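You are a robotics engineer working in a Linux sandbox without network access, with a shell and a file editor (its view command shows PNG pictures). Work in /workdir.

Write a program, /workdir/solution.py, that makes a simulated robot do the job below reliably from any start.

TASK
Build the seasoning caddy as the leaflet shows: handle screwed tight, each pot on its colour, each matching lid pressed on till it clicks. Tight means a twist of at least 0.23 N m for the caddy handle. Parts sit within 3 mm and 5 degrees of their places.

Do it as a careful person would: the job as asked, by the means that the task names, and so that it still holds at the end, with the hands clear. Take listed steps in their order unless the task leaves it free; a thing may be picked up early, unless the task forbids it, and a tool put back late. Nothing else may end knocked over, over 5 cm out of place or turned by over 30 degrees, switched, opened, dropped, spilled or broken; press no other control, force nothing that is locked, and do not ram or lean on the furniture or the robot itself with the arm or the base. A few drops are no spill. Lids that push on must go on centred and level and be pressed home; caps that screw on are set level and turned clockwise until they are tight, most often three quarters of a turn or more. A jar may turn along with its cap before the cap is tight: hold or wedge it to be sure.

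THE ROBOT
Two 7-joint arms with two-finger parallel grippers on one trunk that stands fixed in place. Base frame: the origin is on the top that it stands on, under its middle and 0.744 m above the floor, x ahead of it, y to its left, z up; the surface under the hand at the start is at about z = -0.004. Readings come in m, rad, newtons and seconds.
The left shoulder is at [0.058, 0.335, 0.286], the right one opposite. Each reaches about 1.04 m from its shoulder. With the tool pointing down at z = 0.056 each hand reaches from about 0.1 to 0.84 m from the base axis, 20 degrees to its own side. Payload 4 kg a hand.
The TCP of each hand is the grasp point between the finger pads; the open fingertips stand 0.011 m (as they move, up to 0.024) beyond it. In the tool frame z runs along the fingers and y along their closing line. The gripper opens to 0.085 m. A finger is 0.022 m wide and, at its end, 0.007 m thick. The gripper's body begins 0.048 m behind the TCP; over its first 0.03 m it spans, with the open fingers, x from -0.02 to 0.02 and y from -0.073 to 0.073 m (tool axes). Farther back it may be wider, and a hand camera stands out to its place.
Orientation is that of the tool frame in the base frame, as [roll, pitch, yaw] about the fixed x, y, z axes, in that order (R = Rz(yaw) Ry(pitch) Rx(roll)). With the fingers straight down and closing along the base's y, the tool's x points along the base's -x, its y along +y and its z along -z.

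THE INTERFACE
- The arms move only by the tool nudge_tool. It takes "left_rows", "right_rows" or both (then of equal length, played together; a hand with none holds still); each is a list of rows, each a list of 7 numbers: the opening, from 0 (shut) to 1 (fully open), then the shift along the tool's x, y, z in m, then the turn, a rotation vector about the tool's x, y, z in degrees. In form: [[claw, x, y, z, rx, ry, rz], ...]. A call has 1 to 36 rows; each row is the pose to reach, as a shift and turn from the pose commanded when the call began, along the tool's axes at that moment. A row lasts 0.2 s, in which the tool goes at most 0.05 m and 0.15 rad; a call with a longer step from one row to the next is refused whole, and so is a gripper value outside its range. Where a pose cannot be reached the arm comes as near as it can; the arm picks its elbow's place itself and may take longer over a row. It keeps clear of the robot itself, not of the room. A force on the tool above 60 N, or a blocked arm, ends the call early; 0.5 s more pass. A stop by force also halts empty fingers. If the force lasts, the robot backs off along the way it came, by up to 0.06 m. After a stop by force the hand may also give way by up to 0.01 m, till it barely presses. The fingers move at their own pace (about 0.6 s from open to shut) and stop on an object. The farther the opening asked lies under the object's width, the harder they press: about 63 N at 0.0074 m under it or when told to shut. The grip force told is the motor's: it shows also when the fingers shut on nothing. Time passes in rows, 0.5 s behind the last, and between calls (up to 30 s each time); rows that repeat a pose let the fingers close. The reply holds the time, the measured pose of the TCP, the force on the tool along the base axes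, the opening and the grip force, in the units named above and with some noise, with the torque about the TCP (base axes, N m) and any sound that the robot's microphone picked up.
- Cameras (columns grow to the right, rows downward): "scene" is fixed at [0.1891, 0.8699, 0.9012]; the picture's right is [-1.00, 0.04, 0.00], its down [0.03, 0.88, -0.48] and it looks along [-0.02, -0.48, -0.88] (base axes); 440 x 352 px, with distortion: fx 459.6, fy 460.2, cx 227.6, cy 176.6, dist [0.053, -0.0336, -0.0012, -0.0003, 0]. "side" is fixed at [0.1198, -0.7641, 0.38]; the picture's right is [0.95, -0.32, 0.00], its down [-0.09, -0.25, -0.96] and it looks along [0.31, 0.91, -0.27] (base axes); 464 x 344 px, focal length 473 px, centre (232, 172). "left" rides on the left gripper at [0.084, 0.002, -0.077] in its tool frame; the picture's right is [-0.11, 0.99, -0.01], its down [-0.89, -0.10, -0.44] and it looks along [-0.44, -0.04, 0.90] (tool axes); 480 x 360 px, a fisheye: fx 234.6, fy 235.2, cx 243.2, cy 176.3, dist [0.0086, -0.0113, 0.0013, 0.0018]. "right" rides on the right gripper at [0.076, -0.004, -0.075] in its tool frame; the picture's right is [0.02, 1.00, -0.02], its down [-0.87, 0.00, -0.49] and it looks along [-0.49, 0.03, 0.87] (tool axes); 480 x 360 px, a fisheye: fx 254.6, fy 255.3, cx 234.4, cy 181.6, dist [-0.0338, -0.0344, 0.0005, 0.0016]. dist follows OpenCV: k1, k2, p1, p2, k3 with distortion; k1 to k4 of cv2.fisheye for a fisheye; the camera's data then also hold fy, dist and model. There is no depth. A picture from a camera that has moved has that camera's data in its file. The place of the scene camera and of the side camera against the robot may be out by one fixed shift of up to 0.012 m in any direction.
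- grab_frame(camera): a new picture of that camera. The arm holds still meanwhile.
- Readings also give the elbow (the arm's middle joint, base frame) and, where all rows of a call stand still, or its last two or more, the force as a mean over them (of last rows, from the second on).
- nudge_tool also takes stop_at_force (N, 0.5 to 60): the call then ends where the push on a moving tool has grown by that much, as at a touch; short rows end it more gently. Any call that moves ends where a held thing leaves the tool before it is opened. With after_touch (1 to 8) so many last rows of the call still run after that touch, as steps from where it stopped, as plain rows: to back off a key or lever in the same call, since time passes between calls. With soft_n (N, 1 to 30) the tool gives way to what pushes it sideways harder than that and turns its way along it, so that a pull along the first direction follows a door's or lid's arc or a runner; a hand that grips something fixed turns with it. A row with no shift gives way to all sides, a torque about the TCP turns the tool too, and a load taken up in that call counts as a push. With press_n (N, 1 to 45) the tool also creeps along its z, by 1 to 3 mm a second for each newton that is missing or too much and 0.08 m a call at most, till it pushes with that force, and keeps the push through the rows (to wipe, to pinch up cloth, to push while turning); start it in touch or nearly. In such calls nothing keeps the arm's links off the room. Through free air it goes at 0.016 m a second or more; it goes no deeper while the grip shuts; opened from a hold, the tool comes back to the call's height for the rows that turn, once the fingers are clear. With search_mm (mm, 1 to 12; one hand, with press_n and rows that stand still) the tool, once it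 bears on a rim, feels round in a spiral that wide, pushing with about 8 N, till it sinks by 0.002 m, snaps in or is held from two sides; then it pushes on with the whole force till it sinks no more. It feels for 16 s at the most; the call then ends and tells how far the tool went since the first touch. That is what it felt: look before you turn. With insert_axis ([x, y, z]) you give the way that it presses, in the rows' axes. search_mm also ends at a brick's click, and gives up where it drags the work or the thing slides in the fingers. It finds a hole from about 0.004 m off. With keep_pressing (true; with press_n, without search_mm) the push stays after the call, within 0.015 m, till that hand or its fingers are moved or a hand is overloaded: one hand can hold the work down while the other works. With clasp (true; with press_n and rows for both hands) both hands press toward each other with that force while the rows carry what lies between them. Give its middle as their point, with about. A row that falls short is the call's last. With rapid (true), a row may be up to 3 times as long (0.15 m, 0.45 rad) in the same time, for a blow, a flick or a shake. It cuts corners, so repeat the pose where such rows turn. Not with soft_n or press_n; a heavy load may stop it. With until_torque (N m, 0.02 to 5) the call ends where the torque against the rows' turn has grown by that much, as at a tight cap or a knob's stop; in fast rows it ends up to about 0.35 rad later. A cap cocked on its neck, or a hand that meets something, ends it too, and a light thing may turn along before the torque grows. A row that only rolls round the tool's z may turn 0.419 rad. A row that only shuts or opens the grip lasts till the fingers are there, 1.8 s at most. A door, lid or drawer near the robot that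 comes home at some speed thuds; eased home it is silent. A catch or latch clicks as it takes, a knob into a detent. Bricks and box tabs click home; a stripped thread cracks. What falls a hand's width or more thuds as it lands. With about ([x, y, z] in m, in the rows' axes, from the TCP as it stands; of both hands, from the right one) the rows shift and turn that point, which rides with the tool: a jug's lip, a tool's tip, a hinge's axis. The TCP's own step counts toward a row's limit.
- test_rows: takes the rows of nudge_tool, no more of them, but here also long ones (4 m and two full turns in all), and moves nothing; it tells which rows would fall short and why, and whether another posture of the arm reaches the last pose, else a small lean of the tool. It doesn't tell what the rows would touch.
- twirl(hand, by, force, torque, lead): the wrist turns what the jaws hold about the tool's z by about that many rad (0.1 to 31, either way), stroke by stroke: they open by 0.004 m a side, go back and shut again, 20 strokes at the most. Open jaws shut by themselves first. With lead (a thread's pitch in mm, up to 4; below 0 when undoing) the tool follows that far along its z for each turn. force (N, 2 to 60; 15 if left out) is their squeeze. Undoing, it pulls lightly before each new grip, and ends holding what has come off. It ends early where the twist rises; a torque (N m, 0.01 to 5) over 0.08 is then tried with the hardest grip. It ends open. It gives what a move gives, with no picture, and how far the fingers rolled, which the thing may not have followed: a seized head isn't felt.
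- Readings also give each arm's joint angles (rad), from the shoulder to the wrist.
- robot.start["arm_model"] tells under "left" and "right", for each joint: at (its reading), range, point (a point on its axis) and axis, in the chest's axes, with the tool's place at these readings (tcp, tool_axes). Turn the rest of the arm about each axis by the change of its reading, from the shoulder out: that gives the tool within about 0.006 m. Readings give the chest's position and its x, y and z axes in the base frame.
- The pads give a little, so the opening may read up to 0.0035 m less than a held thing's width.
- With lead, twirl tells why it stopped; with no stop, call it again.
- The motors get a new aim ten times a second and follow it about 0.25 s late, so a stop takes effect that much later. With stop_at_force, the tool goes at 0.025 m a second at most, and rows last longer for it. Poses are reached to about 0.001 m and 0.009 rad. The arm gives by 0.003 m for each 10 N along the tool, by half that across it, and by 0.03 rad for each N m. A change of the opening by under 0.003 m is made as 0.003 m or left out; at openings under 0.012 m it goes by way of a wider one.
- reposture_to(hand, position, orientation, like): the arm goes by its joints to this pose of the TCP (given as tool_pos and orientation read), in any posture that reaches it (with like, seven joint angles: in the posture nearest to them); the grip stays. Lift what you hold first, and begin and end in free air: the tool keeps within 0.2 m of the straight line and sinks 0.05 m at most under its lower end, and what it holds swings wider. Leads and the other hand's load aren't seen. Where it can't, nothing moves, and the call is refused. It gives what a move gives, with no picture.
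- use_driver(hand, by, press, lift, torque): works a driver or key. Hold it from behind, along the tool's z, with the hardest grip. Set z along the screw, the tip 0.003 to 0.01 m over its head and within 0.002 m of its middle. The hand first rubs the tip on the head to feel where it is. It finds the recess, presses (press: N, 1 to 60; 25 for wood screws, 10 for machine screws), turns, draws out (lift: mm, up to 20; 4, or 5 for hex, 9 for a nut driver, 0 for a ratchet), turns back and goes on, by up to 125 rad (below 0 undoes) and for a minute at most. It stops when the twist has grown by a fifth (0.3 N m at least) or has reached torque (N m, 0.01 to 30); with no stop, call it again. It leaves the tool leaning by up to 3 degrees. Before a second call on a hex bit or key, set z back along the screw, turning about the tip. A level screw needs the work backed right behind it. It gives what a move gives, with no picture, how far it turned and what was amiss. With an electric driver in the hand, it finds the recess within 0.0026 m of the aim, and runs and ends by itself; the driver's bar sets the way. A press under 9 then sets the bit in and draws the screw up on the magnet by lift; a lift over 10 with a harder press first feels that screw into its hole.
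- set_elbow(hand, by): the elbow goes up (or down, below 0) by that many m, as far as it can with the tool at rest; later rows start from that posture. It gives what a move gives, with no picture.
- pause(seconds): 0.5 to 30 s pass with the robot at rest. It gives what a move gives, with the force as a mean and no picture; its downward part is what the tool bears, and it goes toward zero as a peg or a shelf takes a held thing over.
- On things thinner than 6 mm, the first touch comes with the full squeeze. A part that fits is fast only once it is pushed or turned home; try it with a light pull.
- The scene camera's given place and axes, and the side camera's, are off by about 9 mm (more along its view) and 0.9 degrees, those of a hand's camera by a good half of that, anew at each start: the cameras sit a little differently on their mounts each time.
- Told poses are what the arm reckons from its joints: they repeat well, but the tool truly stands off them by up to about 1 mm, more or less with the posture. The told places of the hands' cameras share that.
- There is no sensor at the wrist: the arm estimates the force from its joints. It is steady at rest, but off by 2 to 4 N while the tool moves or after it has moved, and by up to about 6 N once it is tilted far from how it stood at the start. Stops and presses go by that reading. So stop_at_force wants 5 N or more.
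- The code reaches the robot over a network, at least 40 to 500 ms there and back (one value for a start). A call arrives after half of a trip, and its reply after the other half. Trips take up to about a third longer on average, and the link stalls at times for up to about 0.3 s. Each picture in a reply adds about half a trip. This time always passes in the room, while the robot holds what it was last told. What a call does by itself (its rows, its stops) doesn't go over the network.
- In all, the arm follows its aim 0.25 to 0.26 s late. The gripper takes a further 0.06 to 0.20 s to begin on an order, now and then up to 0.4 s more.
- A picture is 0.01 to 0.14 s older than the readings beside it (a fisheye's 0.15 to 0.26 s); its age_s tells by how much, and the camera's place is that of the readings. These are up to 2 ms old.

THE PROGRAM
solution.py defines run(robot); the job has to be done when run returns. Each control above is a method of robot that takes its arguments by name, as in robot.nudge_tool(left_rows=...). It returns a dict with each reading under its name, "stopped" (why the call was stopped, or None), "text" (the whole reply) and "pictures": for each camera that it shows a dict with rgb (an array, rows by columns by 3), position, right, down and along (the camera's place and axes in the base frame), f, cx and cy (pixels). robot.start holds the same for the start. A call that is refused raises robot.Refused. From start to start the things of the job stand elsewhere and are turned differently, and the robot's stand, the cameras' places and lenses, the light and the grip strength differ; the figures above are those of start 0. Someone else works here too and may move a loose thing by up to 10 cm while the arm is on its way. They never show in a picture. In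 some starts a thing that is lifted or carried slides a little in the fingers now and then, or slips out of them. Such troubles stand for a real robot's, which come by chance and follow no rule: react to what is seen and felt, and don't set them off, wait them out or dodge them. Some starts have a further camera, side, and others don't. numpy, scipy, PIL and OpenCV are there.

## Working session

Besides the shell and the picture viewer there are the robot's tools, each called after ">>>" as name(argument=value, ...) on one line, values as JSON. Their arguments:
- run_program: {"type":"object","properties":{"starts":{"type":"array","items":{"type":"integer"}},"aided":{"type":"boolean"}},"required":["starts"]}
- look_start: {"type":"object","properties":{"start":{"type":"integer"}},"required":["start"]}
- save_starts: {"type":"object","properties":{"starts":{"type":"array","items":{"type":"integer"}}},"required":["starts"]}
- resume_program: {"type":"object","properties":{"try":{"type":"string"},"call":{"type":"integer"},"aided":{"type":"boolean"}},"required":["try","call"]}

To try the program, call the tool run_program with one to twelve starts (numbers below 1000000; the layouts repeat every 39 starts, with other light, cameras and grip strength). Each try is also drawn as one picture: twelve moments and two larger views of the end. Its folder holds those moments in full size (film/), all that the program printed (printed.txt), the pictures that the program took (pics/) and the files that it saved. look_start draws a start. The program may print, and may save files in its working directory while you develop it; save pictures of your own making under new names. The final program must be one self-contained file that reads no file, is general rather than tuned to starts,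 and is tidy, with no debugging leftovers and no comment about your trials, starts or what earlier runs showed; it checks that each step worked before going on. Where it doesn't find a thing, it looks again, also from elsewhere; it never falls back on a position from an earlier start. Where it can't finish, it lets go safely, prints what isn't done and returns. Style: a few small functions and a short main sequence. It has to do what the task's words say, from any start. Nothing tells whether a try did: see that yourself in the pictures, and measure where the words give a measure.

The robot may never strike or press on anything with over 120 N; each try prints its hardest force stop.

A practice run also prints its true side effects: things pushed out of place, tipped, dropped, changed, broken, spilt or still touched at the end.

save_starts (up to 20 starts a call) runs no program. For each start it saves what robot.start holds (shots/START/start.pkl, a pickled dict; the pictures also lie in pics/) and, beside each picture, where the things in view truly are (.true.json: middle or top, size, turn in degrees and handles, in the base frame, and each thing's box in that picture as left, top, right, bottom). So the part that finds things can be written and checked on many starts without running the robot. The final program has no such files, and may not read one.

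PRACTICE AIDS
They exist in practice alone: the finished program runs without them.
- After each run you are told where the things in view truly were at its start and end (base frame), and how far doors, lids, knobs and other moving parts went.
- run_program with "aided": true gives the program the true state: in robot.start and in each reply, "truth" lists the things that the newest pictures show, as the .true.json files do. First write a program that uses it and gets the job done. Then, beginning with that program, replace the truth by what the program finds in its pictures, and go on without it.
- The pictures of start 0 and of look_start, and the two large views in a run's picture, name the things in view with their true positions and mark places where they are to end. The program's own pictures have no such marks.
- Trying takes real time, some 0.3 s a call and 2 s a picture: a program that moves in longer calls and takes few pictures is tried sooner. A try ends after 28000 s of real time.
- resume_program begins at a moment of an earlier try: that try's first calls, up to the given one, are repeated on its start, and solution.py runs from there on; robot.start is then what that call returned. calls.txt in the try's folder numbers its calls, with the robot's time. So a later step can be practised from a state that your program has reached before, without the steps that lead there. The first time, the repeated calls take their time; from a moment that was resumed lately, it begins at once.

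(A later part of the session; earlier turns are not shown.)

```bash
cd /workdir && cat src/*.py | head -750
```

```text
"""Builds the seasoning caddy: spacer, plate, handle, then the pots and their lids."""
import collections
import contextlib
import copy
import functools
import itertools
import re

import cv2
import numpy as np
from scipy import ndimage, spatial
from scipy.spatial.transform import Rotation

MM = 0.001
X, Y, Z = np.eye(3)
DOWN = np.diag([-1.0, 1.0, -1.0, 1.0])


class Trouble(Exception):
    """A step did not work out."""


class Missing(Trouble):
    """A part has to be looked for."""


class Blocked(Trouble):
    """An arm cannot go where it should."""


# ---------------------------------------------------------------- poses (4 x 4 matrices, singly or stacked)

def norm(v):
    return np.sqrt(np.einsum("...i,...i", v, v))


def unit(v):
    return v / (norm(v)[..., None] + 1e-12)


def rigid(offset, rotvec):
    offset, rotvec = np.broadcast_arrays(offset, rotvec)
    pose = np.tile(np.eye(4), offset.shape[:-1] + (1, 1))
    pose[..., :3, :3] = Rotation.from_rotvec(rotvec.reshape(-1, 3) * 1.0).as_matrix().reshape(offset.shape + (3,))
    pose[..., :3, 3] = offset
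    return pose


def shift(offset):
    return rigid(offset, np.zeros(3))


def turn(axis, degrees):
    return rigid(np.zeros(3), np.radians(degrees)[..., None] * axis)


def about(point, motion):
    return shift(point) @ motion @ shift(-point)


def inv(pose):
    return np.linalg.inv(pose)


def origin(pose):
    return pose[..., :3, 3]


def axis_of(pose):
    return pose[..., :3, 2]


def rotated(pose, vectors):
    return vectors @ np.swapaxes(pose[..., :3, :3], -1, -2)


def placed(pose, points):
    return rotated(pose, points) + pose[..., None, :3, 3]


def rotvec_of(pose):
    return Rotation.from_matrix(pose[..., :3, :3]).as_rotvec()


def angle(a, b):
    return np.degrees(np.arctan2(norm(np.cross(a, b)), np.sum(a * b, -1)))


def swing(a, b):
    """The shortest turn that takes direction a to direction b."""
    return turn(unit(np.cross(a, b)), angle(a, b))


def heading(v):
    return np.degrees(np.arctan2(v[..., 1], v[..., 0]))


def compass(degrees):
    return turn(Z, degrees)[..., :3, 0]


def wrap(degrees, period=360):
    return (degrees + period / 2) % period - period / 2


def grid(*values):
    return [g.ravel() for g in np.meshgrid(*values, indexing="ij")]


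# ---------------------------------------------------------------- the arms

FULL_OPENING = 0.085
TRAVEL_HEIGHT = 0.26
ROOM = np.array([0.37, 0.64, 1])  # the free space ahead of the caddy, to its left and above it


def yaw_of(tool):
    return heading((swing(axis_of(tool), -Z) @ tool @ DOWN)[..., :3, 0])


class Arm:
    def __init__(self, robot, name):
        self.robot, self.name = robot, name
        self.side = 1 if name == "left" else -1
        model = robot.start["arm_model"][name]
        joints = np.array(model["point"] + [model["tcp"]]) + robot.start["chest position"]
        self.shoulder = np.r_[joints[0, :2], joints[1, 2]]
        self.upper, self.fore, self.hand = norm(np.diff(joints[1::2], axis=0))
        self.limits = np.array(model["range"]).T
        self.pose = self.load = self.site = None
        self.read(robot.start)
        self.aim, self.opening = self.pose, min(self.width, FULL_OPENING)
        self.mount = inv(self.pose) @ camera_pose(robot.start["pictures"][name])
        self.mount_error = np.eye(4)
        self.palette = dict(zip(COLOURS + ("wood",), TINTS))

    def read(self, reply):
        """Takes in the readings. The part in the fingers goes along with the hand."""
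        value, before = lambda key: np.array(reply[f"{self.name}_{key}"]), self.pose
        self.pose = rigid(value("tool_pos"), Rotation.from_euler("xyz", value("orientation")).as_rotvec())
        self.force, self.twist = value("contact_force"), value("ft_torque")[2]
        self.width, self.pinch = float(value("gripper_width")), float(value("grasp_force"))
        if reply.get("stopped") or "out of reach" in reply["text"]:
            self.aim = self.pose
        if self.load:
            self.load.pose = self.pose @ inv(before) @ self.load.pose
            self.load.clicked |= bool(re.search("heard.*(snap|click)", reply["text"]))
            if self.width < self.opening + 0.001 or "left the tool" in reply["text"]:
                self.load = None
                raise Trouble("it slipped out of the fingers")
        return reply

    def wrist(self, pose):
        return origin(pose) - self.hand * axis_of(pose) - self.shoulder

    def overhead(self, pose):
        """The pose lifted to the travel height, made more upright, and drawn off the wall and the arm's column."""
        out, lift = (origin(pose) - self.shoulder) * (X + Y), (TRAVEL_HEIGHT - origin(pose)).clip(0) * Z
        upright = about(origin(pose), swing(axis_of(pose), axis_of(pose) - 5 * lift))
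        back = (self.site + ROOM - 0.12 - origin(pose)).clip(None, 0) * X
        return shift(lift + back + unit(out) * (0.2 - norm(out)[..., None]).clip(0)) @ upright @ pose

    def posture(self, poses):
        """Joint angles with the elbow up, for a stack of tool poses."""
        wrist = self.wrist(poses)
        cosine = (norm(wrist) ** 2 - self.upper ** 2 - self.fore ** 2) / (2 * self.upper * self.fore)
        elbow = np.arccos(np.clip(cosine, -1, 1))
        pitch = np.radians(angle(Z, wrist)) - np.arctan2(np.sin(elbow), self.upper / self.fore + np.cos(elbow))
        rest = inv(turn(Z, heading(wrist)) @ turn(Y, np.degrees(pitch + elbow))) @ poses @ turn(Z, 180)
        roll = wrap(heading(axis_of(rest)), 180)
        rest = turn(Z, -roll) @ rest
        bend, twist = np.arctan2(rest[..., 0, 2], rest[..., 2, 2]), np.arctan2(rest[..., 1, 0], rest[..., 1, 1])
        return np.stack([-self.side * np.radians(heading(wrist)), pitch, 0 * pitch, elbow,
                         self.side * np.radians(roll), bend, self.side * twist], -1)

    def reaches(self, poses):
        """Which poses, also when lifted, keep the wrist bent down, the joints off their stops and the hand clear."""
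        poses = np.array([poses, self.overhead(poses)])
        angles = self.posture(poses)
        low, high = self.limits + [[.1, .1, .1, .4, .1, .1, .25], [-.1, -.1, -.1, -.02, -.1, -.1, -.25]]
        low[4:6], high[4] = (-1.4, 0.2), 1.4
        hand = placed(poses, np.outer([-0.05, -0.15, -self.hand], Z))[..., :2]
        clear = norm(hand - self.shoulder[:2]) > [.09, .12, .19]
        clear &= norm(hand - self.shoulder[:2] * [1, -1]) > [.15, .18, .21]
        indoors = placed(poses, HAND_CORNERS).max(2) < self.site + ROOM
        return np.dstack([angles > low, angles < high, clear, indoors]).all((0, 2))

    def call(self, control, **arguments):
        try:
            return self.read(getattr(self.robot, control)(**arguments))
        except self.robot.Refused as refusal:
            self.aim = self.pose
            raise Blocked(f"the {self.name} arm cannot go there") from refusal

    def follow(self, poses, **options):
        """Goes through the poses, one a row. Tells whether a touch ended the move."""
        for first in range(0, len(poses), 33):
            chunk = np.array(poses[first:first + 33])
            steps, self.aim = inv(self.aim) @ chunk, chunk[-1]
            rows = np.c_[np.full(len(steps), self.opening / FULL_OPENING), origin(steps), np.degrees(rotvec_of(steps))]
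            reply = self.call("nudge_tool", **{self.name + "_rows": rows.round(6).tolist()}, **options)
            if "out of reach" in reply["text"] or reply["stopped"] and not options:
                raise Blocked(f"the {self.name} arm stopped short")
            if reply["stopped"]:
                return True
        return False

    def move(self, goal, step=0.04, **options):
        """Goes straight to the goal."""
        way = inv(self.aim) @ goal
        rows = int(max(norm(origin(way)) / step, norm(rotvec_of(way)) / 0.09)) + 1
        part = np.arange(1, rows + 1)[:, None] / rows
        return self.follow(self.aim @ rigid(part * origin(way), part * rotvec_of(way)), **options)

    def route(self, goal, rows):
        """Poses on the way to the goal that stay off the arm's own column and the end stop of its wrist."""
        ends = np.array([self.aim, goal])
        part = np.arange(rows + 1) / rows
        blend = lambda pair: pair[0] + np.multiply.outer(part, pair[1] - pair[0])
        reach = origin(ends) - self.shoulder
        radius = np.maximum(norm(blend(reach)[:, :2]), min(0.3, *norm(reach[:, :2])))
        leans = swing(-Z, blend(axis_of(turn(Z, -heading(reach)) @ ends))) @ DOWN
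        bearings = shift(self.shoulder) @ turn(Z, blend(heading(reach)))
        poses = bearings @ shift(np.outer(radius, X) + blend(reach) * Z) @ leans
        return poses @ turn(Z, self.side * np.degrees(blend(self.posture(ends)) - self.posture(poses))[:, 6])

    def legs(self, goal, metres, radians):
        """The route, in steps that are no longer than this."""
        route = self.route(goal, 50)
        steps = inv(route[:-1]) @ route[1:]
        count = 50 * max(norm(origin(steps) / metres).max(), norm(rotvec_of(steps) / radians).max())
        return self.route(goal, int(count) + 1)[1:]

    def rise(self):
        """Goes up to the travel height; where that is barred, with a step toward the open middle of the table."""
        for aside in (0, 0.04, 0.08):
            if origin(self.aim)[2] < TRAVEL_HEIGHT - 0.005:
                outward = unit((0.35 * X + self.shoulder / 3 - origin(self.aim)) * (X + Y))
                with contextlib.suppress(Blocked):
                    self.move(self.overhead(shift(aside * outward) @ self.aim))

    def travel(self, goal):
        """Goes up, across with the elbow up, and down to the goal."""
        self.rise()
        for via in self.legs(self.overhead(goal), 0.3, (0.7, 0.7, 2.5)):
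            try:
                self.aim = via
                self.call("reposture_to", hand=self.name, position=origin(via).tolist(),
                          orientation=Rotation.from_matrix(via[:3, :3]).as_euler("xyz").tolist(),
                          like=self.posture(via).tolist())
            except Blocked:
                self.follow(self.legs(via, 0.044, 0.09))
        if origin(goal)[2] < TRAVEL_HEIGHT:
            self.move(goal)

    def grip(self, opening):
        self.opening, self.load = np.clip(opening, 0, FULL_OPENING), None
        self.follow([self.aim])

    def squeeze(self, part, by=0.005):
        """Shuts the fingers on the part, farther where that gives only a weak grip."""
        self.grip(part.width() - by)
        if abs(self.width - part.width() + 0.001) > 0.003:
            raise Trouble("the fingers missed it")
        if self.pinch < 30:
            self.grip(self.opening - 0.005)
        self.load = part

    def touch(self, goal, step=0.002):
        """Feels its way down to the goal. Tells whether it met something."""
        idle = self.force
        met = self.move(goal, step, stop_at_force=8)
        self.ease(idle)
        return met

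    def pressing(self, newtons):
        return {"press_n": newtons, "insert_axis": rotated(inv(self.aim), -Z).round(4).tolist()}

    def press(self, newtons, **options):
        idle = self.force
        self.follow([self.aim] * 10, **self.pressing(newtons), **options)
        self.ease(idle)
        self.aim = self.pose

    def screw(self, turns, limit):
        """Presses down and makes the turns, or stops where the twist reaches the limit. Returns the last twist."""
        idle, pressing = self.force, self.pressing(min(max(0.5 * self.pinch, 16), 30))
        self.follow([self.aim] * 6, **pressing)
        twist = limit if self.follow(turns @ self.aim, **pressing, until_torque=limit) else self.twist
        self.ease(idle)
        return twist

    def ease(self, idle):
        """Backs off upward until the force is about the idle one again."""
        for _ in range(3):
            if self.force[2] - idle[2] > 4:
                self.move(shift(0.0004 * (self.force - idle) * Z) @ self.aim, 0.005)
        self.aim = shift(origin(self.pose - self.aim) * Z) @ self.aim

    def look(self):
        self.follow([self.aim])
        return View(self, self.robot.grab_frame(camera=self.name)["pictures"][self.name])


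def camera_pose(picture):
    pose = np.eye(4)
    pose[:3] = np.array([picture[key] for key in ("right", "down", "along", "position")]).T
    return rigid(origin(pose), rotvec_of(pose))


# ---------------------------------------------------------------- the parts (mm) and the gripper (m)

COLOURS = ("green", "red", "yellow", "white")
TINTS = (-0.5, -0.45), (1, -0.1), (0.3, -1), (0.05, -0.05), (0.3, -0.2)
WELLS = 36.1 * np.array([[1, 1, 0], [-1, 1, 0], [-1, -1, 0], [1, -1, 0]])
WELL_RADIUS, DISC_RADIUS, WELL_FLOOR = 26.3, 21.2, 14.3
Grip = collections.namedtuple("Grip", "height width endwise")


def circle(radius, centre):
    out = compass(np.linspace(0, 360, int(2 * radius) + 8, endpoint=False))
    return centre + radius * out, np.cross(Z, out)


def line(start, end):
    count = int(norm(end - start) / 3) + 1
    return start + np.outer((np.arange(count) + 0.5) / count, end - start), np.tile(unit(end - start), (count, 1))


def joined(curves):
    return [np.vstack(side) for side in zip(*curves)]


class Shape:
    """A turned body.

    profile, rings, floor: its outside, the circles that show on it and the floor inside it, as (radius, height)
    slab: a square foot with four holes, as (half its width, its thickness, the height of the holes' floor)
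    grips: the heights at which it can be held, besides by its ends; it is put on by the first
    lying: the tilts, besides upright, at which it may be set down
    seat, entry: the height of its foot in the caddy, and how far above that it meets its rod, hole or pot
    """

    def __init__(self, profile, rings=(), floor=None, slab=None, grips=(0,), lying=(88,), seat=0, entry=0):
        self.profile, self.floor, self.slab = np.array(profile, float), floor, slab
        self.lying, self.seat, self.entry = lying, seat, entry
        self.height, self.radius = self.profile[-1, 1], slab[0] * 2 ** 0.5 if slab else self.profile[:, 0].max()
        self.grips = [Grip(height, 2 * self.radius_at(height), False) for height in grips]
        self.grips += [Grip(self.height / 2, self.height, True)] * (not slab)
        self.marks = [circle(radius, height * Z) for radius, height in rings]
        self.creases = [circle(radius, height * Z) for radius, height in profile]
        if slab:
            for level in (0 * Z, slab[1] * Z):
                corners = np.sign(WELLS) * slab[0] + level
                self.creases += [line(corners[i - 1], corners[i]) for i in range(4)]
                self.creases += [circle(WELL_RADIUS, well + level) for well in WELLS if level[2] > slab[2]]
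            self.marks += [circle(DISC_RADIUS, well + slab[2] * Z) for well in WELLS if slab[2] > 0]
        heights = np.arange(1, self.height, 3.0)
        sides = [circle(self.radius_at(height), height * Z) for height in heights]
< truncated lines 360-480 >
...3, 1, 0], [0.5, -1, -1], [0.2, 0, 1]])
LEVEL = (1e-4, 1e-4, 0.2)
RANDOM = np.random.default_rng(0)


def blur(image, pixels):
    return cv2.GaussianBlur(image, (0, 0), pixels)


class View:
    """A picture from a hand's camera: where the hand leaves it free, and its edges as vectors of doubled angle."""

    def __init__(self, arm, picture):
        self.arm, self.picture, self.told, self.maps = arm, picture, camera_pose(picture), {}
        self.free = cv2.erode(np.uint8(blur(self.rgb(), 2).max(2) > 6), np.ones((15, 15)))
        for box in box_points(gripper_boxes(arm.width)[:8], 3):
            cv2.fillConvexPoly(self.free, cv2.convexHull(np.int32(self.pixels(placed(arm.pose, box)))), 0)
        across, down = (cv2.Sobel(self.tones(), -1, *order, scale=1 / 8) for order in ((1, 0), (0, 1)))
        doubled = np.dstack([(down ** 2 - across ** 2).sum(2), -2 * (across * down).sum(2)])
        doubled *= (self.free / (norm(doubled) + blur(norm(doubled), 2) + 3e-4))[..., None]
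        self.edges = [np.int8(np.rint(gain * FULL_EDGE * blur(doubled, width)))
                      for width, gain in ((0.6, 1.7), (1.5, 2.2))]

    def rgb(self):
        return blur(np.float32(np.pad(self.picture["rgb"], [(BORDER, BORDER)] * 2 + [(0, 0)])), 0.8)

    def tones(self):
        return cv2.transform(cv2.log(self.rgb() + 16), OPPONENTS.T)

    @property
    def pose(self):
        return self.told @ self.arm.mount_error

    def pixels(self, points):
        x, y, z = np.moveaxis(placed(inv(self.pose), points), -1, 0)
        radius, lens = np.hypot(x, y) + 1e-9, self.picture
        theta = np.arctan2(radius, z)
        factor = theta * np.polyval([*lens["dist"][::-1], 1], theta ** 2) / radius
        return np.stack([lens["cx"] + lens["f"] * factor * x, lens["cy"] + lens["fy"] * factor * y], -1) + BORDER

    def index(self, pixels):
        whole = np.int64(np.rint(pixels))
        return whole[..., 1] * self.free.shape[1] + whole[..., 0]

    def inside(self, pixels):
        return np.clip(pixels, BORDER / 2, np.array(self.free.shape[::-1]) - BORDER / 2)

    def shows(self, points):
        return self.free.take(self.index(self.inside(self.pixels(points)))) > 0

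    def likeness(self, colour):
        """For each pixel, by how many percent it is of this colour. Wood is also darker than most of the picture."""
        tint = self.arm.palette[colour]
        if tint not in self.maps:
            tones, spread = self.tones(), 0.17 + 0.4 * float(norm(np.subtract(tint, self.arm.palette["white"])))
            share = np.exp(-(norm(tones[..., 1:] - np.float32(tint)) / spread) ** 2) * self.free
            if colour == "wood":
                share *= np.clip((np.median(tones[self.free > 0, 0]) - tones[..., 0]) / 0.3, 0, 1) ** 2
            self.maps[tint] = np.uint8(np.rint(100 * share))
        return self.maps[tint]

    def along(self, index, ways, coarse=False):
        """How strongly edges run these ways at these pixels, summed over the last axis."""
        doubled = (np.complex64(unit(ways) @ [1, 1j]) ** 2).view(np.float32) / FULL_EDGE
        edges = self.edges[coarse].view(np.int16).take(index, mode="clip").view(np.int8)
        return np.einsum("...i,...i", np.float32(edges), doubled)

    def without(self, parts, others):
        """The view with the edges of these parts toned down, as far as the others don't hide them."""
        view, taken = copy.copy(self), np.zeros_like(self.free)
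        for part in parts:
            taken.flat[self.index(self.pixels(visible_outline(part, self, others)[0]))] = 1
        kept = 1 - 0.75 * cv2.dilate(taken, np.ones((5, 5)))
        view.edges = [np.int8(edges * kept[..., None]) for edges in self.edges]
        return view


def view_weights(views, points, count):
    """For each point, the weights of the so many nearest views that show it."""
    weights = np.array([view.shows(points[:, None] + 0.015 * np.sign(WELLS)).mean(1) ** 2
                        / norm(points - origin(view.pose)) ** 2 for view in views])
    return weights * (weights >= np.sort(weights, 0)[-count:][0])


def nearest(views, point, count):
    return list(itertools.compress(views, view_weights(views, point[None], count)[:, 0]))


def match(part, poses, offsets, views, coarse=False):
    """How well the part's outline and colour agree with the pictures (0 to 1), for each pose and offset from it."""
    middles = origin(poses) + axis_of(poses) * part.size * part.shape.height / 2
    total, seen = np.zeros((2, len(poses), len(offsets)))
    for view, weight in zip(views, view_weights(views, middles, 4 if coarse else 6)):
        some = weight > 0
        if not some.any():
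            continue
        eye = np.einsum("ni,nij->nj", origin(view.pose) - middles[some], poses[some, :3, :3]) * (not part.shape.slab)
        sketch = part.shape.sketches[np.int32(angle(eye, Z) / 6), :, ::1 + coarse]
        frames = part.frame(poses[some] @ turn(Z, heading(eye)))
        edge, onward, surface = view.pixels(placed(frames, sketch.swapaxes(0, 1)))
        moves = view.index(view.pixels(middles[some, None] + offsets) - view.pixels(middles[some, None]))[..., None]
        index = lambda pixels: view.index(view.inside(pixels))[:, None] + moves
        outline = view.along(index(edge), (onward - edge)[:, None], coarse) / edge.shape[1]
        colour = view.likeness(part.colour).take(index(surface[:, ::3]), mode="clip").mean(2) / 100
        total[some] += weight[some, None] * outline * (0.2 + 0.8 * np.sqrt(colour))
        seen[some] += weight[some, None] * view.free.take(index(edge[:, ::1 + coarse]), mode="clip").mean(2)
    return total / np.maximum(seen, 7) * np.where(poses[:, 2, 2:3] < (-0.4 if part.colour == "wood" else 0.6), 0.8, 1)


def lowest(part, poses):
    radius, height = part.shape.profile.T * part.size
    rims = axis_of(poses)[..., 2:] * height - norm(axis_of(poses)[..., :2])[..., None] * radius
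    return origin(poses)[..., 2:] + rims.min(-1, keepdims=True)


def first_guesses(part, views, tiles):
    """The part standing, leaning or lying on those tiles that show its colour."""
    spots = tiles[:, None] + np.array(grid([-0.012, 0, 0.012], [-0.012, 0, 0.012], [0.005, 0.025])).T
    weights = view_weights(views, tiles, 6)
    colour = [view.likeness(part.colour).take(view.index(view.inside(view.pixels(spots)))).max(1) for view in views]
    colour = np.sum(weights * colour, 0) / (weights.sum(0) + 1e-9)
    tiles = tiles[colour >= min(20, colour.max())]
    tilts = [(0, 1), (14, 6), (28, 10), (88, 24), (130, 10), (180, 1)] + [(60, 14)] * part.carried
    if part.shape.slab:
        tilts = [(0, 1)] + [(10, 6), (22, 10)] * part.carried
    turns = np.vstack([turn(compass(np.arange(count) * 360 / count), tilt) @ turn(Z, yaw)
                       for tilt, count in tilts for yaw in np.arange(0, 90, 7.5 if part.shape.slab else 90)])
    turns = turns @ shift(-part.size * part.shape.height / 2 * Z)
    return (shift(tiles[:, None] - lowest(part, turns) * Z) @ turns).reshape(-1, 4, 4)


def locate(part, views, centre, reach, others):
    """Gives the part its best pose within reach (x, y) of the centre, and returns its evidence. The part rests at the
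    centre's height, or by up to a board's thickness under it."""
    tiles = centre + np.array(grid(*(0.04 * np.arange(-(half // 0.04), half // 0.04 + 1) for half in reach), [0])).T
    taken = [spatial.ConvexHull(other.skin()[:, :2]).equations
             for other in others if lowest(other, other.pose) > centre[2] - 0.015]
    middle = shift(part.size * part.shape.height / 2 * Z)

    def settle(poses, offsets, coarse):
        scores = match(part, poses, offsets, views, coarse)
        scores *= abs(lowest(part, poses) + offsets[:, 2] - centre[2] + 0.006) < 0.009
        poses = shift(offsets[scores.argmax(1)]) @ poses
        vacant = np.all([((poses @ middle)[:, [0, 1, 3], 3] @ sides.T).max(1) > 0 for sides in taken], 0)
        return poses, scores.max(1) * np.where(vacant, 1, 0.6)

    def best(poses, *how):
        return map(np.concatenate, zip(*(settle(some, *how) for some in np.array_split(poses, len(poses) // 200 + 1))))

    across = np.arange(-0.0175, 0.02, 0.005)
    poses, scores = best(first_guesses(part, views, tiles), np.array(grid(across, across, [-0.001, -0.01])).T, True)
    poses = poses[np.argsort(-scores)[:600]]
    near = norm(origin(poses @ middle)[:, None] - origin(poses @ middle)) < 0.02
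    poses = poses[np.tril(near, -1).sum(1) < 4]
    wobble = np.array([0.02, 0.02, 0.06] if part.shape.slab else [0.15] * 3)
    for spread, count in ((1, 60), (0.7, 30), (0.5, 12), (0.3, 6)):
        steps = RANDOM.normal(0, spread * wobble, (len(poses[:count]), 12, 3)) * (np.arange(12) > 0)[:, None]
        poses = (poses[:count, None] @ middle @ rigid(0 * Z, steps) @ inv(middle)).reshape(-1, 4, 4)
        poses, scores = best(poses, np.array(grid(*[range(-2, 3)] * 3)).T * [0.0015, 0.0015, 0.0025] * spread, False)
        winners = np.arange(0, len(poses), 12) + scores.reshape(-1, 12).argmax(1)
        poses = poses[winners[np.argsort(-scores[winners])]]
    part.pose = poses[0]
    fit([part], nearest(views, part.middle(), 6), others, (2, 2, 2))
    return evidence(part, views, others)


def agreement(part, views, pose=None):
    return match(part, np.array([part.pose if pose is None else pose]), np.zeros((1, 3)), views)[0, 0]


def in_sight(part, points, view, others):
    """Which of the part's points are in the picture and not behind another part."""
    shown = view.shows(points)
    for other in others:
        if other is not part and other.pose is not None:
            shown &= ~other.hides(points, origin(view.pose))
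    return shown


def visible_outline(part, view, others):
    points, ways = part.shape.outline(placed(inv(part.frame()), origin(view.pose))[0])
    points, ways = placed(part.frame(), points), rotated(part.pose, ways)
    shown = in_sight(part, points, view, others)
    return points[shown], ways[shown]


def support(group, views, others, moves=np.eye(4)[None]):
    """For each move of a rigid group of parts, how much of its outline then lies on edges (0 to 1)."""
    total, seen = np.full(len(moves), 2.0), np.full(len(moves), 4.0)
    for view in views:
        points, ways = joined(visible_outline(part, view, others) for part in group)
        points, ways = points[::len(points) // 150 + 1], ways[::len(points) // 150 + 1]
        for some in np.array_split(np.arange(len(moves)), len(moves) // 500 + 1):
            edge, onward = (view.pixels(placed(moves[some], spots)) for spots in (points, points + MM * ways))
            index = view.index(view.inside(edge))
            total[some] += view.along(index, onward - edge)
            seen[some] += view.free.take(index).sum(1)
    return total / np.maximum(seen, np.median(seen))


def evidence(part, views, others):
    """How plainly the views show the part at its pose (0 to 1)."""
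    shown = support([part], nearest(views, part.middle(), 6), others)[0]
    return np.sqrt(max(0, shown) * max(0, agreement(part, views)))


def edge_offsets(part, view, others, reach):
    """Points of the part's outline, their pixels per metre across it, and how many pixels off the edges lie."""
    points, ways = visible_outline(part, view, others)
    pixels = view.pixels(points)
    slopes = (view.pixels(points[:, None] + 1e-5 * np.eye(3)) - pixels[:, None]) / 1e-5
    across = unit(np.einsum("ni,nij->nj", ways, slopes))[:, ::-1] * [1, -1]
    steps = np.arange(-reach - 1, reach + 1.01, 0.25)
    if not len(points):
        return points, points, np.zeros(0), np.zeros(0)
    samples = np.float32(pixels[:, None] + across[:, None] * steps[:, None])
    strips = cv2.remap(view.rgb(), samples, None, cv2.INTER_CUBIC) + 16
    strips = strips / strips.mean(1, keepdims=True) @ OPPONENTS
    contrast = ndimage.gaussian_filter1d(norm(strips[:, 6:] - strips[:, :-6]), 1.5, mode="nearest")
    before, at, after, steps = contrast[:, :-2], contrast[:, 1:-1], contrast[:, 2:], steps[4:-4]
    peaks = at * ((at > before) & (at >= after))
    pick = np.arange(len(points)), (peaks * np.exp(-(steps / reach) ** 2)).argmax(1)
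    offsets = steps[pick[1]] + 0.125 * np.clip((before - after) / (before + after - 2 * at - 1e-9), -1, 1)[pick]
    return points, np.einsum("nij,nj->ni", slopes, across), offsets, np.clip(peaks[pick] / 0.15 - 0.15, 0, 1)


def fit(group, views, others=(), reaches=(4, 3, 2, 2), doubt=(0.01, 0.2), axes=DOWN, calibrate=False):
    """Moves a rigid group of parts so that its outline lies on the pictures' edges. doubt: how far (m, rad) its pose
    may be out along and about the axes. With calibrate, also corrects the parts' size and how the cameras sit."""
    arms = list(dict.fromkeys(view.arm for view in views)) * calibrate
    doubts = np.r_[doubt[0] * np.ones(3), doubt[1] * np.ones(3), 0.1 if calibrate else 0.02,
                   ([0.005] * 3 + [0.01] * 3) * len(arms)]
    moved = np.zeros(len(doubts))
    for reach in reaches:
        pivot, rows = group[0].middle(), [np.zeros(len(doubts) + 2)]
        for view, part in itertools.product(views, group):
            points, slopes, offsets, weights = edge_offsets(part, view, others, reach)
            columns = [rotated(inv(axes), v) for v in (slopes, np.cross(points - pivot, slopes))]
            columns += [np.sum(slopes * (points - (origin(part.pose) if calibrate else part.middle())), 1)]
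            for arm in arms:
                columns += [-rotated(inv(view.pose), v) * (arm is view.arm)
                            for v in (slopes, np.cross(points - origin(view.pose), slopes))]
            rows.append(np.column_stack(columns + [offsets, weights]))
        rows = np.vstack(rows)
        system, offsets, step = rows[:, :-2] * doubts, rows[:, -2], 0 * moved
        for scale in (1, 0.5, 0.3, 0.3):
            weighted = system.T * 0.5 * rows[:, -1] / (1 + ((offsets - system @ step) / (scale * reach)) ** 2)
            step = np.linalg.solve(weighted @ system + np.eye(len(step)), weighted @ offsets - moved)
        moved, step = moved + step, step * doubts
        moved[6] *= calibrate
        for part in group:
            part.pose = about(pivot, rigid(*rotated(axes, step[:6].reshape(2, 3)))) @ part.pose
            part.size *= 1 + calibrate * step[6]
        for arm, change in zip(arms, step[7:].reshape(-1, 2, 3)):
            arm.mount_error = arm.mount_error @ rigid(*change)


def stand_up(part):
    part.pose = about(part.middle(), swing(axis_of(part.pose), Z)) @ part.pose


def fit_loose(part, views, others):
    """Fits a loose part. One that is nearly upright stands flat."""
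    fit([part], views, others)
    if part.tilt() < (1.5 if part.shape.slab else 6):
        stand_up(part)
        fit([part], views, others, (2, 2), (0.01, LEVEL))


def openness(pot, height, view, others):
    """Above zero where this end looks like the pot's mouth: grey inside or, if it is white, darker than the rim."""
```

```bash
cd /workdir && cat src/*.py | sed -n 358,482p
```

```text
        heights = np.arange(1, self.height, 3.0)
        sides = [circle(self.radius_at(height), height * Z) for height in heights]
        self.skin = joined(self.creases + sides)[0]
        self.sketches = np.array([self.sketch(slant, joined(sides)[0]) for slant in range(3, 184, 6)], np.float32)

    def radius_at(self, height):
        return np.interp(height, self.profile[:, 1], self.profile[:, 0])

    def gap(self, points):
        """About how far the points lie outside the body."""
        x, y, z = np.moveaxis(points, -1, 0)
        gap = np.maximum(np.hypot(x, y) - self.radius_at(z), z - self.height)
        if self.slab:
            half, thickness, floor = self.slab
            hole = np.minimum(WELL_RADIUS - np.hypot(abs(x) - WELLS[0, 0], abs(y) - WELLS[0, 0]), z - floor)
            gap = np.minimum(gap, np.max([abs(x) - half, abs(y) - half, z - thickness, hole], 0))
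        return np.maximum(gap, -z)

    def outline(self, eye):
        """Points and directions of the silhouette and of the marks that show from the eye."""
        flanks = []
        for (r0, z0), (r1, z1) in zip(self.profile, self.profile[1:]):
            cosine = (r0 + (r1 - r0) * (eye[2] - z0) / (z1 - z0)) / (norm(eye[:2]) + 1e-9)
            if abs(cosine) < 1:
                for out in compass(heading(eye) + np.degrees(np.arccos(cosine)) * np.array([-1, 1])):
                    flanks.append(line(r0 * out + z0 * Z, r1 * out + z1 * Z))
        points, ways = joined(self.marks + self.creases + flanks)
        rays = unit(eye - points)[:, None] * np.geomspace(0.7, 70, 30)[:, None]
        shown = self.gap(points[:, None] - rays).min(1) > -0.2
        shown[:sum(len(mark[0]) for mark in self.marks)] = True
        shown &= self.gap(points[:, None] + rays).min(1) > -0.2
        curves = [(points[shown], ways[shown])]
        if self.floor and eye[2] > self.height:
            radius, height = self.floor
            points, ways = circle(radius, height * Z)
            shown = norm((points + (eye - points) * (self.height - height) / (eye[2] - height))[:, :2]) < radius - 1
            curves.append((points[shown], ways[shown]))
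        return joined(curves)

    def sketch(self, slant, sides):
        """A few points of the outline, the same a little farther along it, and of the surface, seen at a slant."""
        sight = turn(Y, slant)[:3, 2]
        points, ways = self.outline(self.height / 2 * Z + 350 * sight)
        facing = self.gap(sides[:, None] + np.outer([3, 6, 12, 24, 48], sight)).min(1)
        spread = lambda items: items[np.linspace(0, len(items) - 1, 40).astype(int)]
        return spread(points), spread(points + ways), spread(sides[facing >= 0.6 * facing.max() - 1e-6])


BASE = Shape([(3.7, 0), (3.7, 84)], slab=(75, 17.7, WELL_FLOOR))
PLATE = Shape([(10.3, 0), (10.3, 24)], [(3.3, 24)], slab=(71, 4, -9), grips=[15.5], lying=(), seat=44, entry=40)
SPACER = Shape([(10.2, 0), (10.2, 26)], [(3.3, 0), (3.3, 26)], grips=[17], seat=18, entry=66)
HANDLE = Shape([(10.1, 0), (10.2, 18), (7.4, 26), (7.4, 47), (15.4, 55.5), (15.4, 70), (10.8, 73.6)], [(4.2, 0)],
               grips=[62.7, 36, 9], seat=68, entry=16)
POT = Shape([(25, 0), (25, 61), (24, 62)], [(21.9, 62)], floor=(21.9, 4), grips=[50, 31, 12], seat=14.3, entry=34)
LID = Shape([(19.5, 0), (22, 3), (22, 6.5), (25.6, 6.6), (25.6, 8.2), (6.5, 14), (8.2, 23), (8.2, 27.3), (6, 29)],
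            [(8.2, 27.3)], grips=[25, 7.4], lying=(58, 130), seat=70, entry=6.5)


class Part:
    """A part, where it is taken to be, and the views that show it there."""

    def __init__(self, name, shape, colour="wood", size=MM):
        self.name, self.shape, self.colour = name, shape, colour
        self.pose, self.size, self.grip, self.views = None, size, shape.grips[0], []
        self.carried = self.clicked = False

    def frame(self, pose=None):
        """From the shape's millimetres to the robot's base frame."""
        return (self.pose if pose is None else pose) @ np.diag([self.size] * 3 + [1])

    def middle(self):
        return origin(self.pose) + axis_of(self.pose) * self.size * self.shape.height / 2

    def width(self):
        return self.size * self.grip.width

    def tilt(self):
        return angle(axis_of(self.pose), Z)

    def skin(self):
        return placed(self.frame(), self.shape.skin)

    def hides(self, points, eye):
        points, eye = placed(inv(self.frame()), points), placed(inv(self.frame()), eye)
        rays, reach = unit(eye - points), np.hypot(self.shape.radius, self.shape.height / 2) + 2
        offset = self.shape.height / 2 * Z - points
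        hidden = norm(np.cross(offset, rays)) < reach
        along = np.maximum(3, np.sum(offset * rays, 1)[hidden, None] + np.arange(-reach, reach, 2.5))
        hidden[hidden] = (self.shape.gap(points[hidden, None] + along[..., None] * rays[hidden, None]) < 1).any(1)
        return hidden


def fingertip(width):
    """How far the fingertips stand beyond the TCP at this opening."""
    return np.sqrt(0.057 ** 2 - (width / 2 - 0.006) ** 2) - 0.0327


def gripper_boxes(width):
    """Lower and upper corners of boxes that cover the hand, in the tool frame."""
    y, tip = min(width, FULL_OPENING) / 2, fingertip(min(width, FULL_OPENING))
    finger = [[[-.011, y, tip - .02], [.011, y + .008, tip]],
              [[-.011, y, tip - .04], [.011, y + .014, tip - .02]],
              [[-.018, y - .002, tip - .062], [.018, y + .031, tip - .038]],
              [[-.02, 0, -.11], [.02, .063 + y / 4, tip - .058]]]
    other = [np.sort(np.array(box) * [1, -1, 1], 0) for box in finger]
    body = [[[-.038, -.04, -.16], [.038, .04, -.07]], [[-.06, -.025, -.125], [0, .025, -.08]],
            [[.04, -.025, -.12], [.108, .025, -.068]], [[0, -.046, -.19], [.088, .046, -.14]],
            [[-.045, -.045, -.36], [.045, .045, -.15]]]
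    return np.array(finger + other + body)


def box_points(boxes, count=2):
    share = np.array(list(itertools.product(np.linspace(0, 1, count), repeat=3)))
    return boxes[:, :1] + share * (boxes[:, 1:] - boxes[:, :1])


HAND_CORNERS = box_points(gripper_boxes(FULL_OPENING)[[3, 7, 10, 11, 12]]).reshape(-1, 3)


# ---------------------------------------------------------------- pictures

BORDER, FULL_EDGE = 60, 64
OPPONENTS = np.float32([[0.3, 1, 0], [0.5, -1, -1], [0.2, 0, 1]])
LEVEL = (1e-4, 1e-4, 0.2)
RANDOM = np.random.default_rng(0)
```

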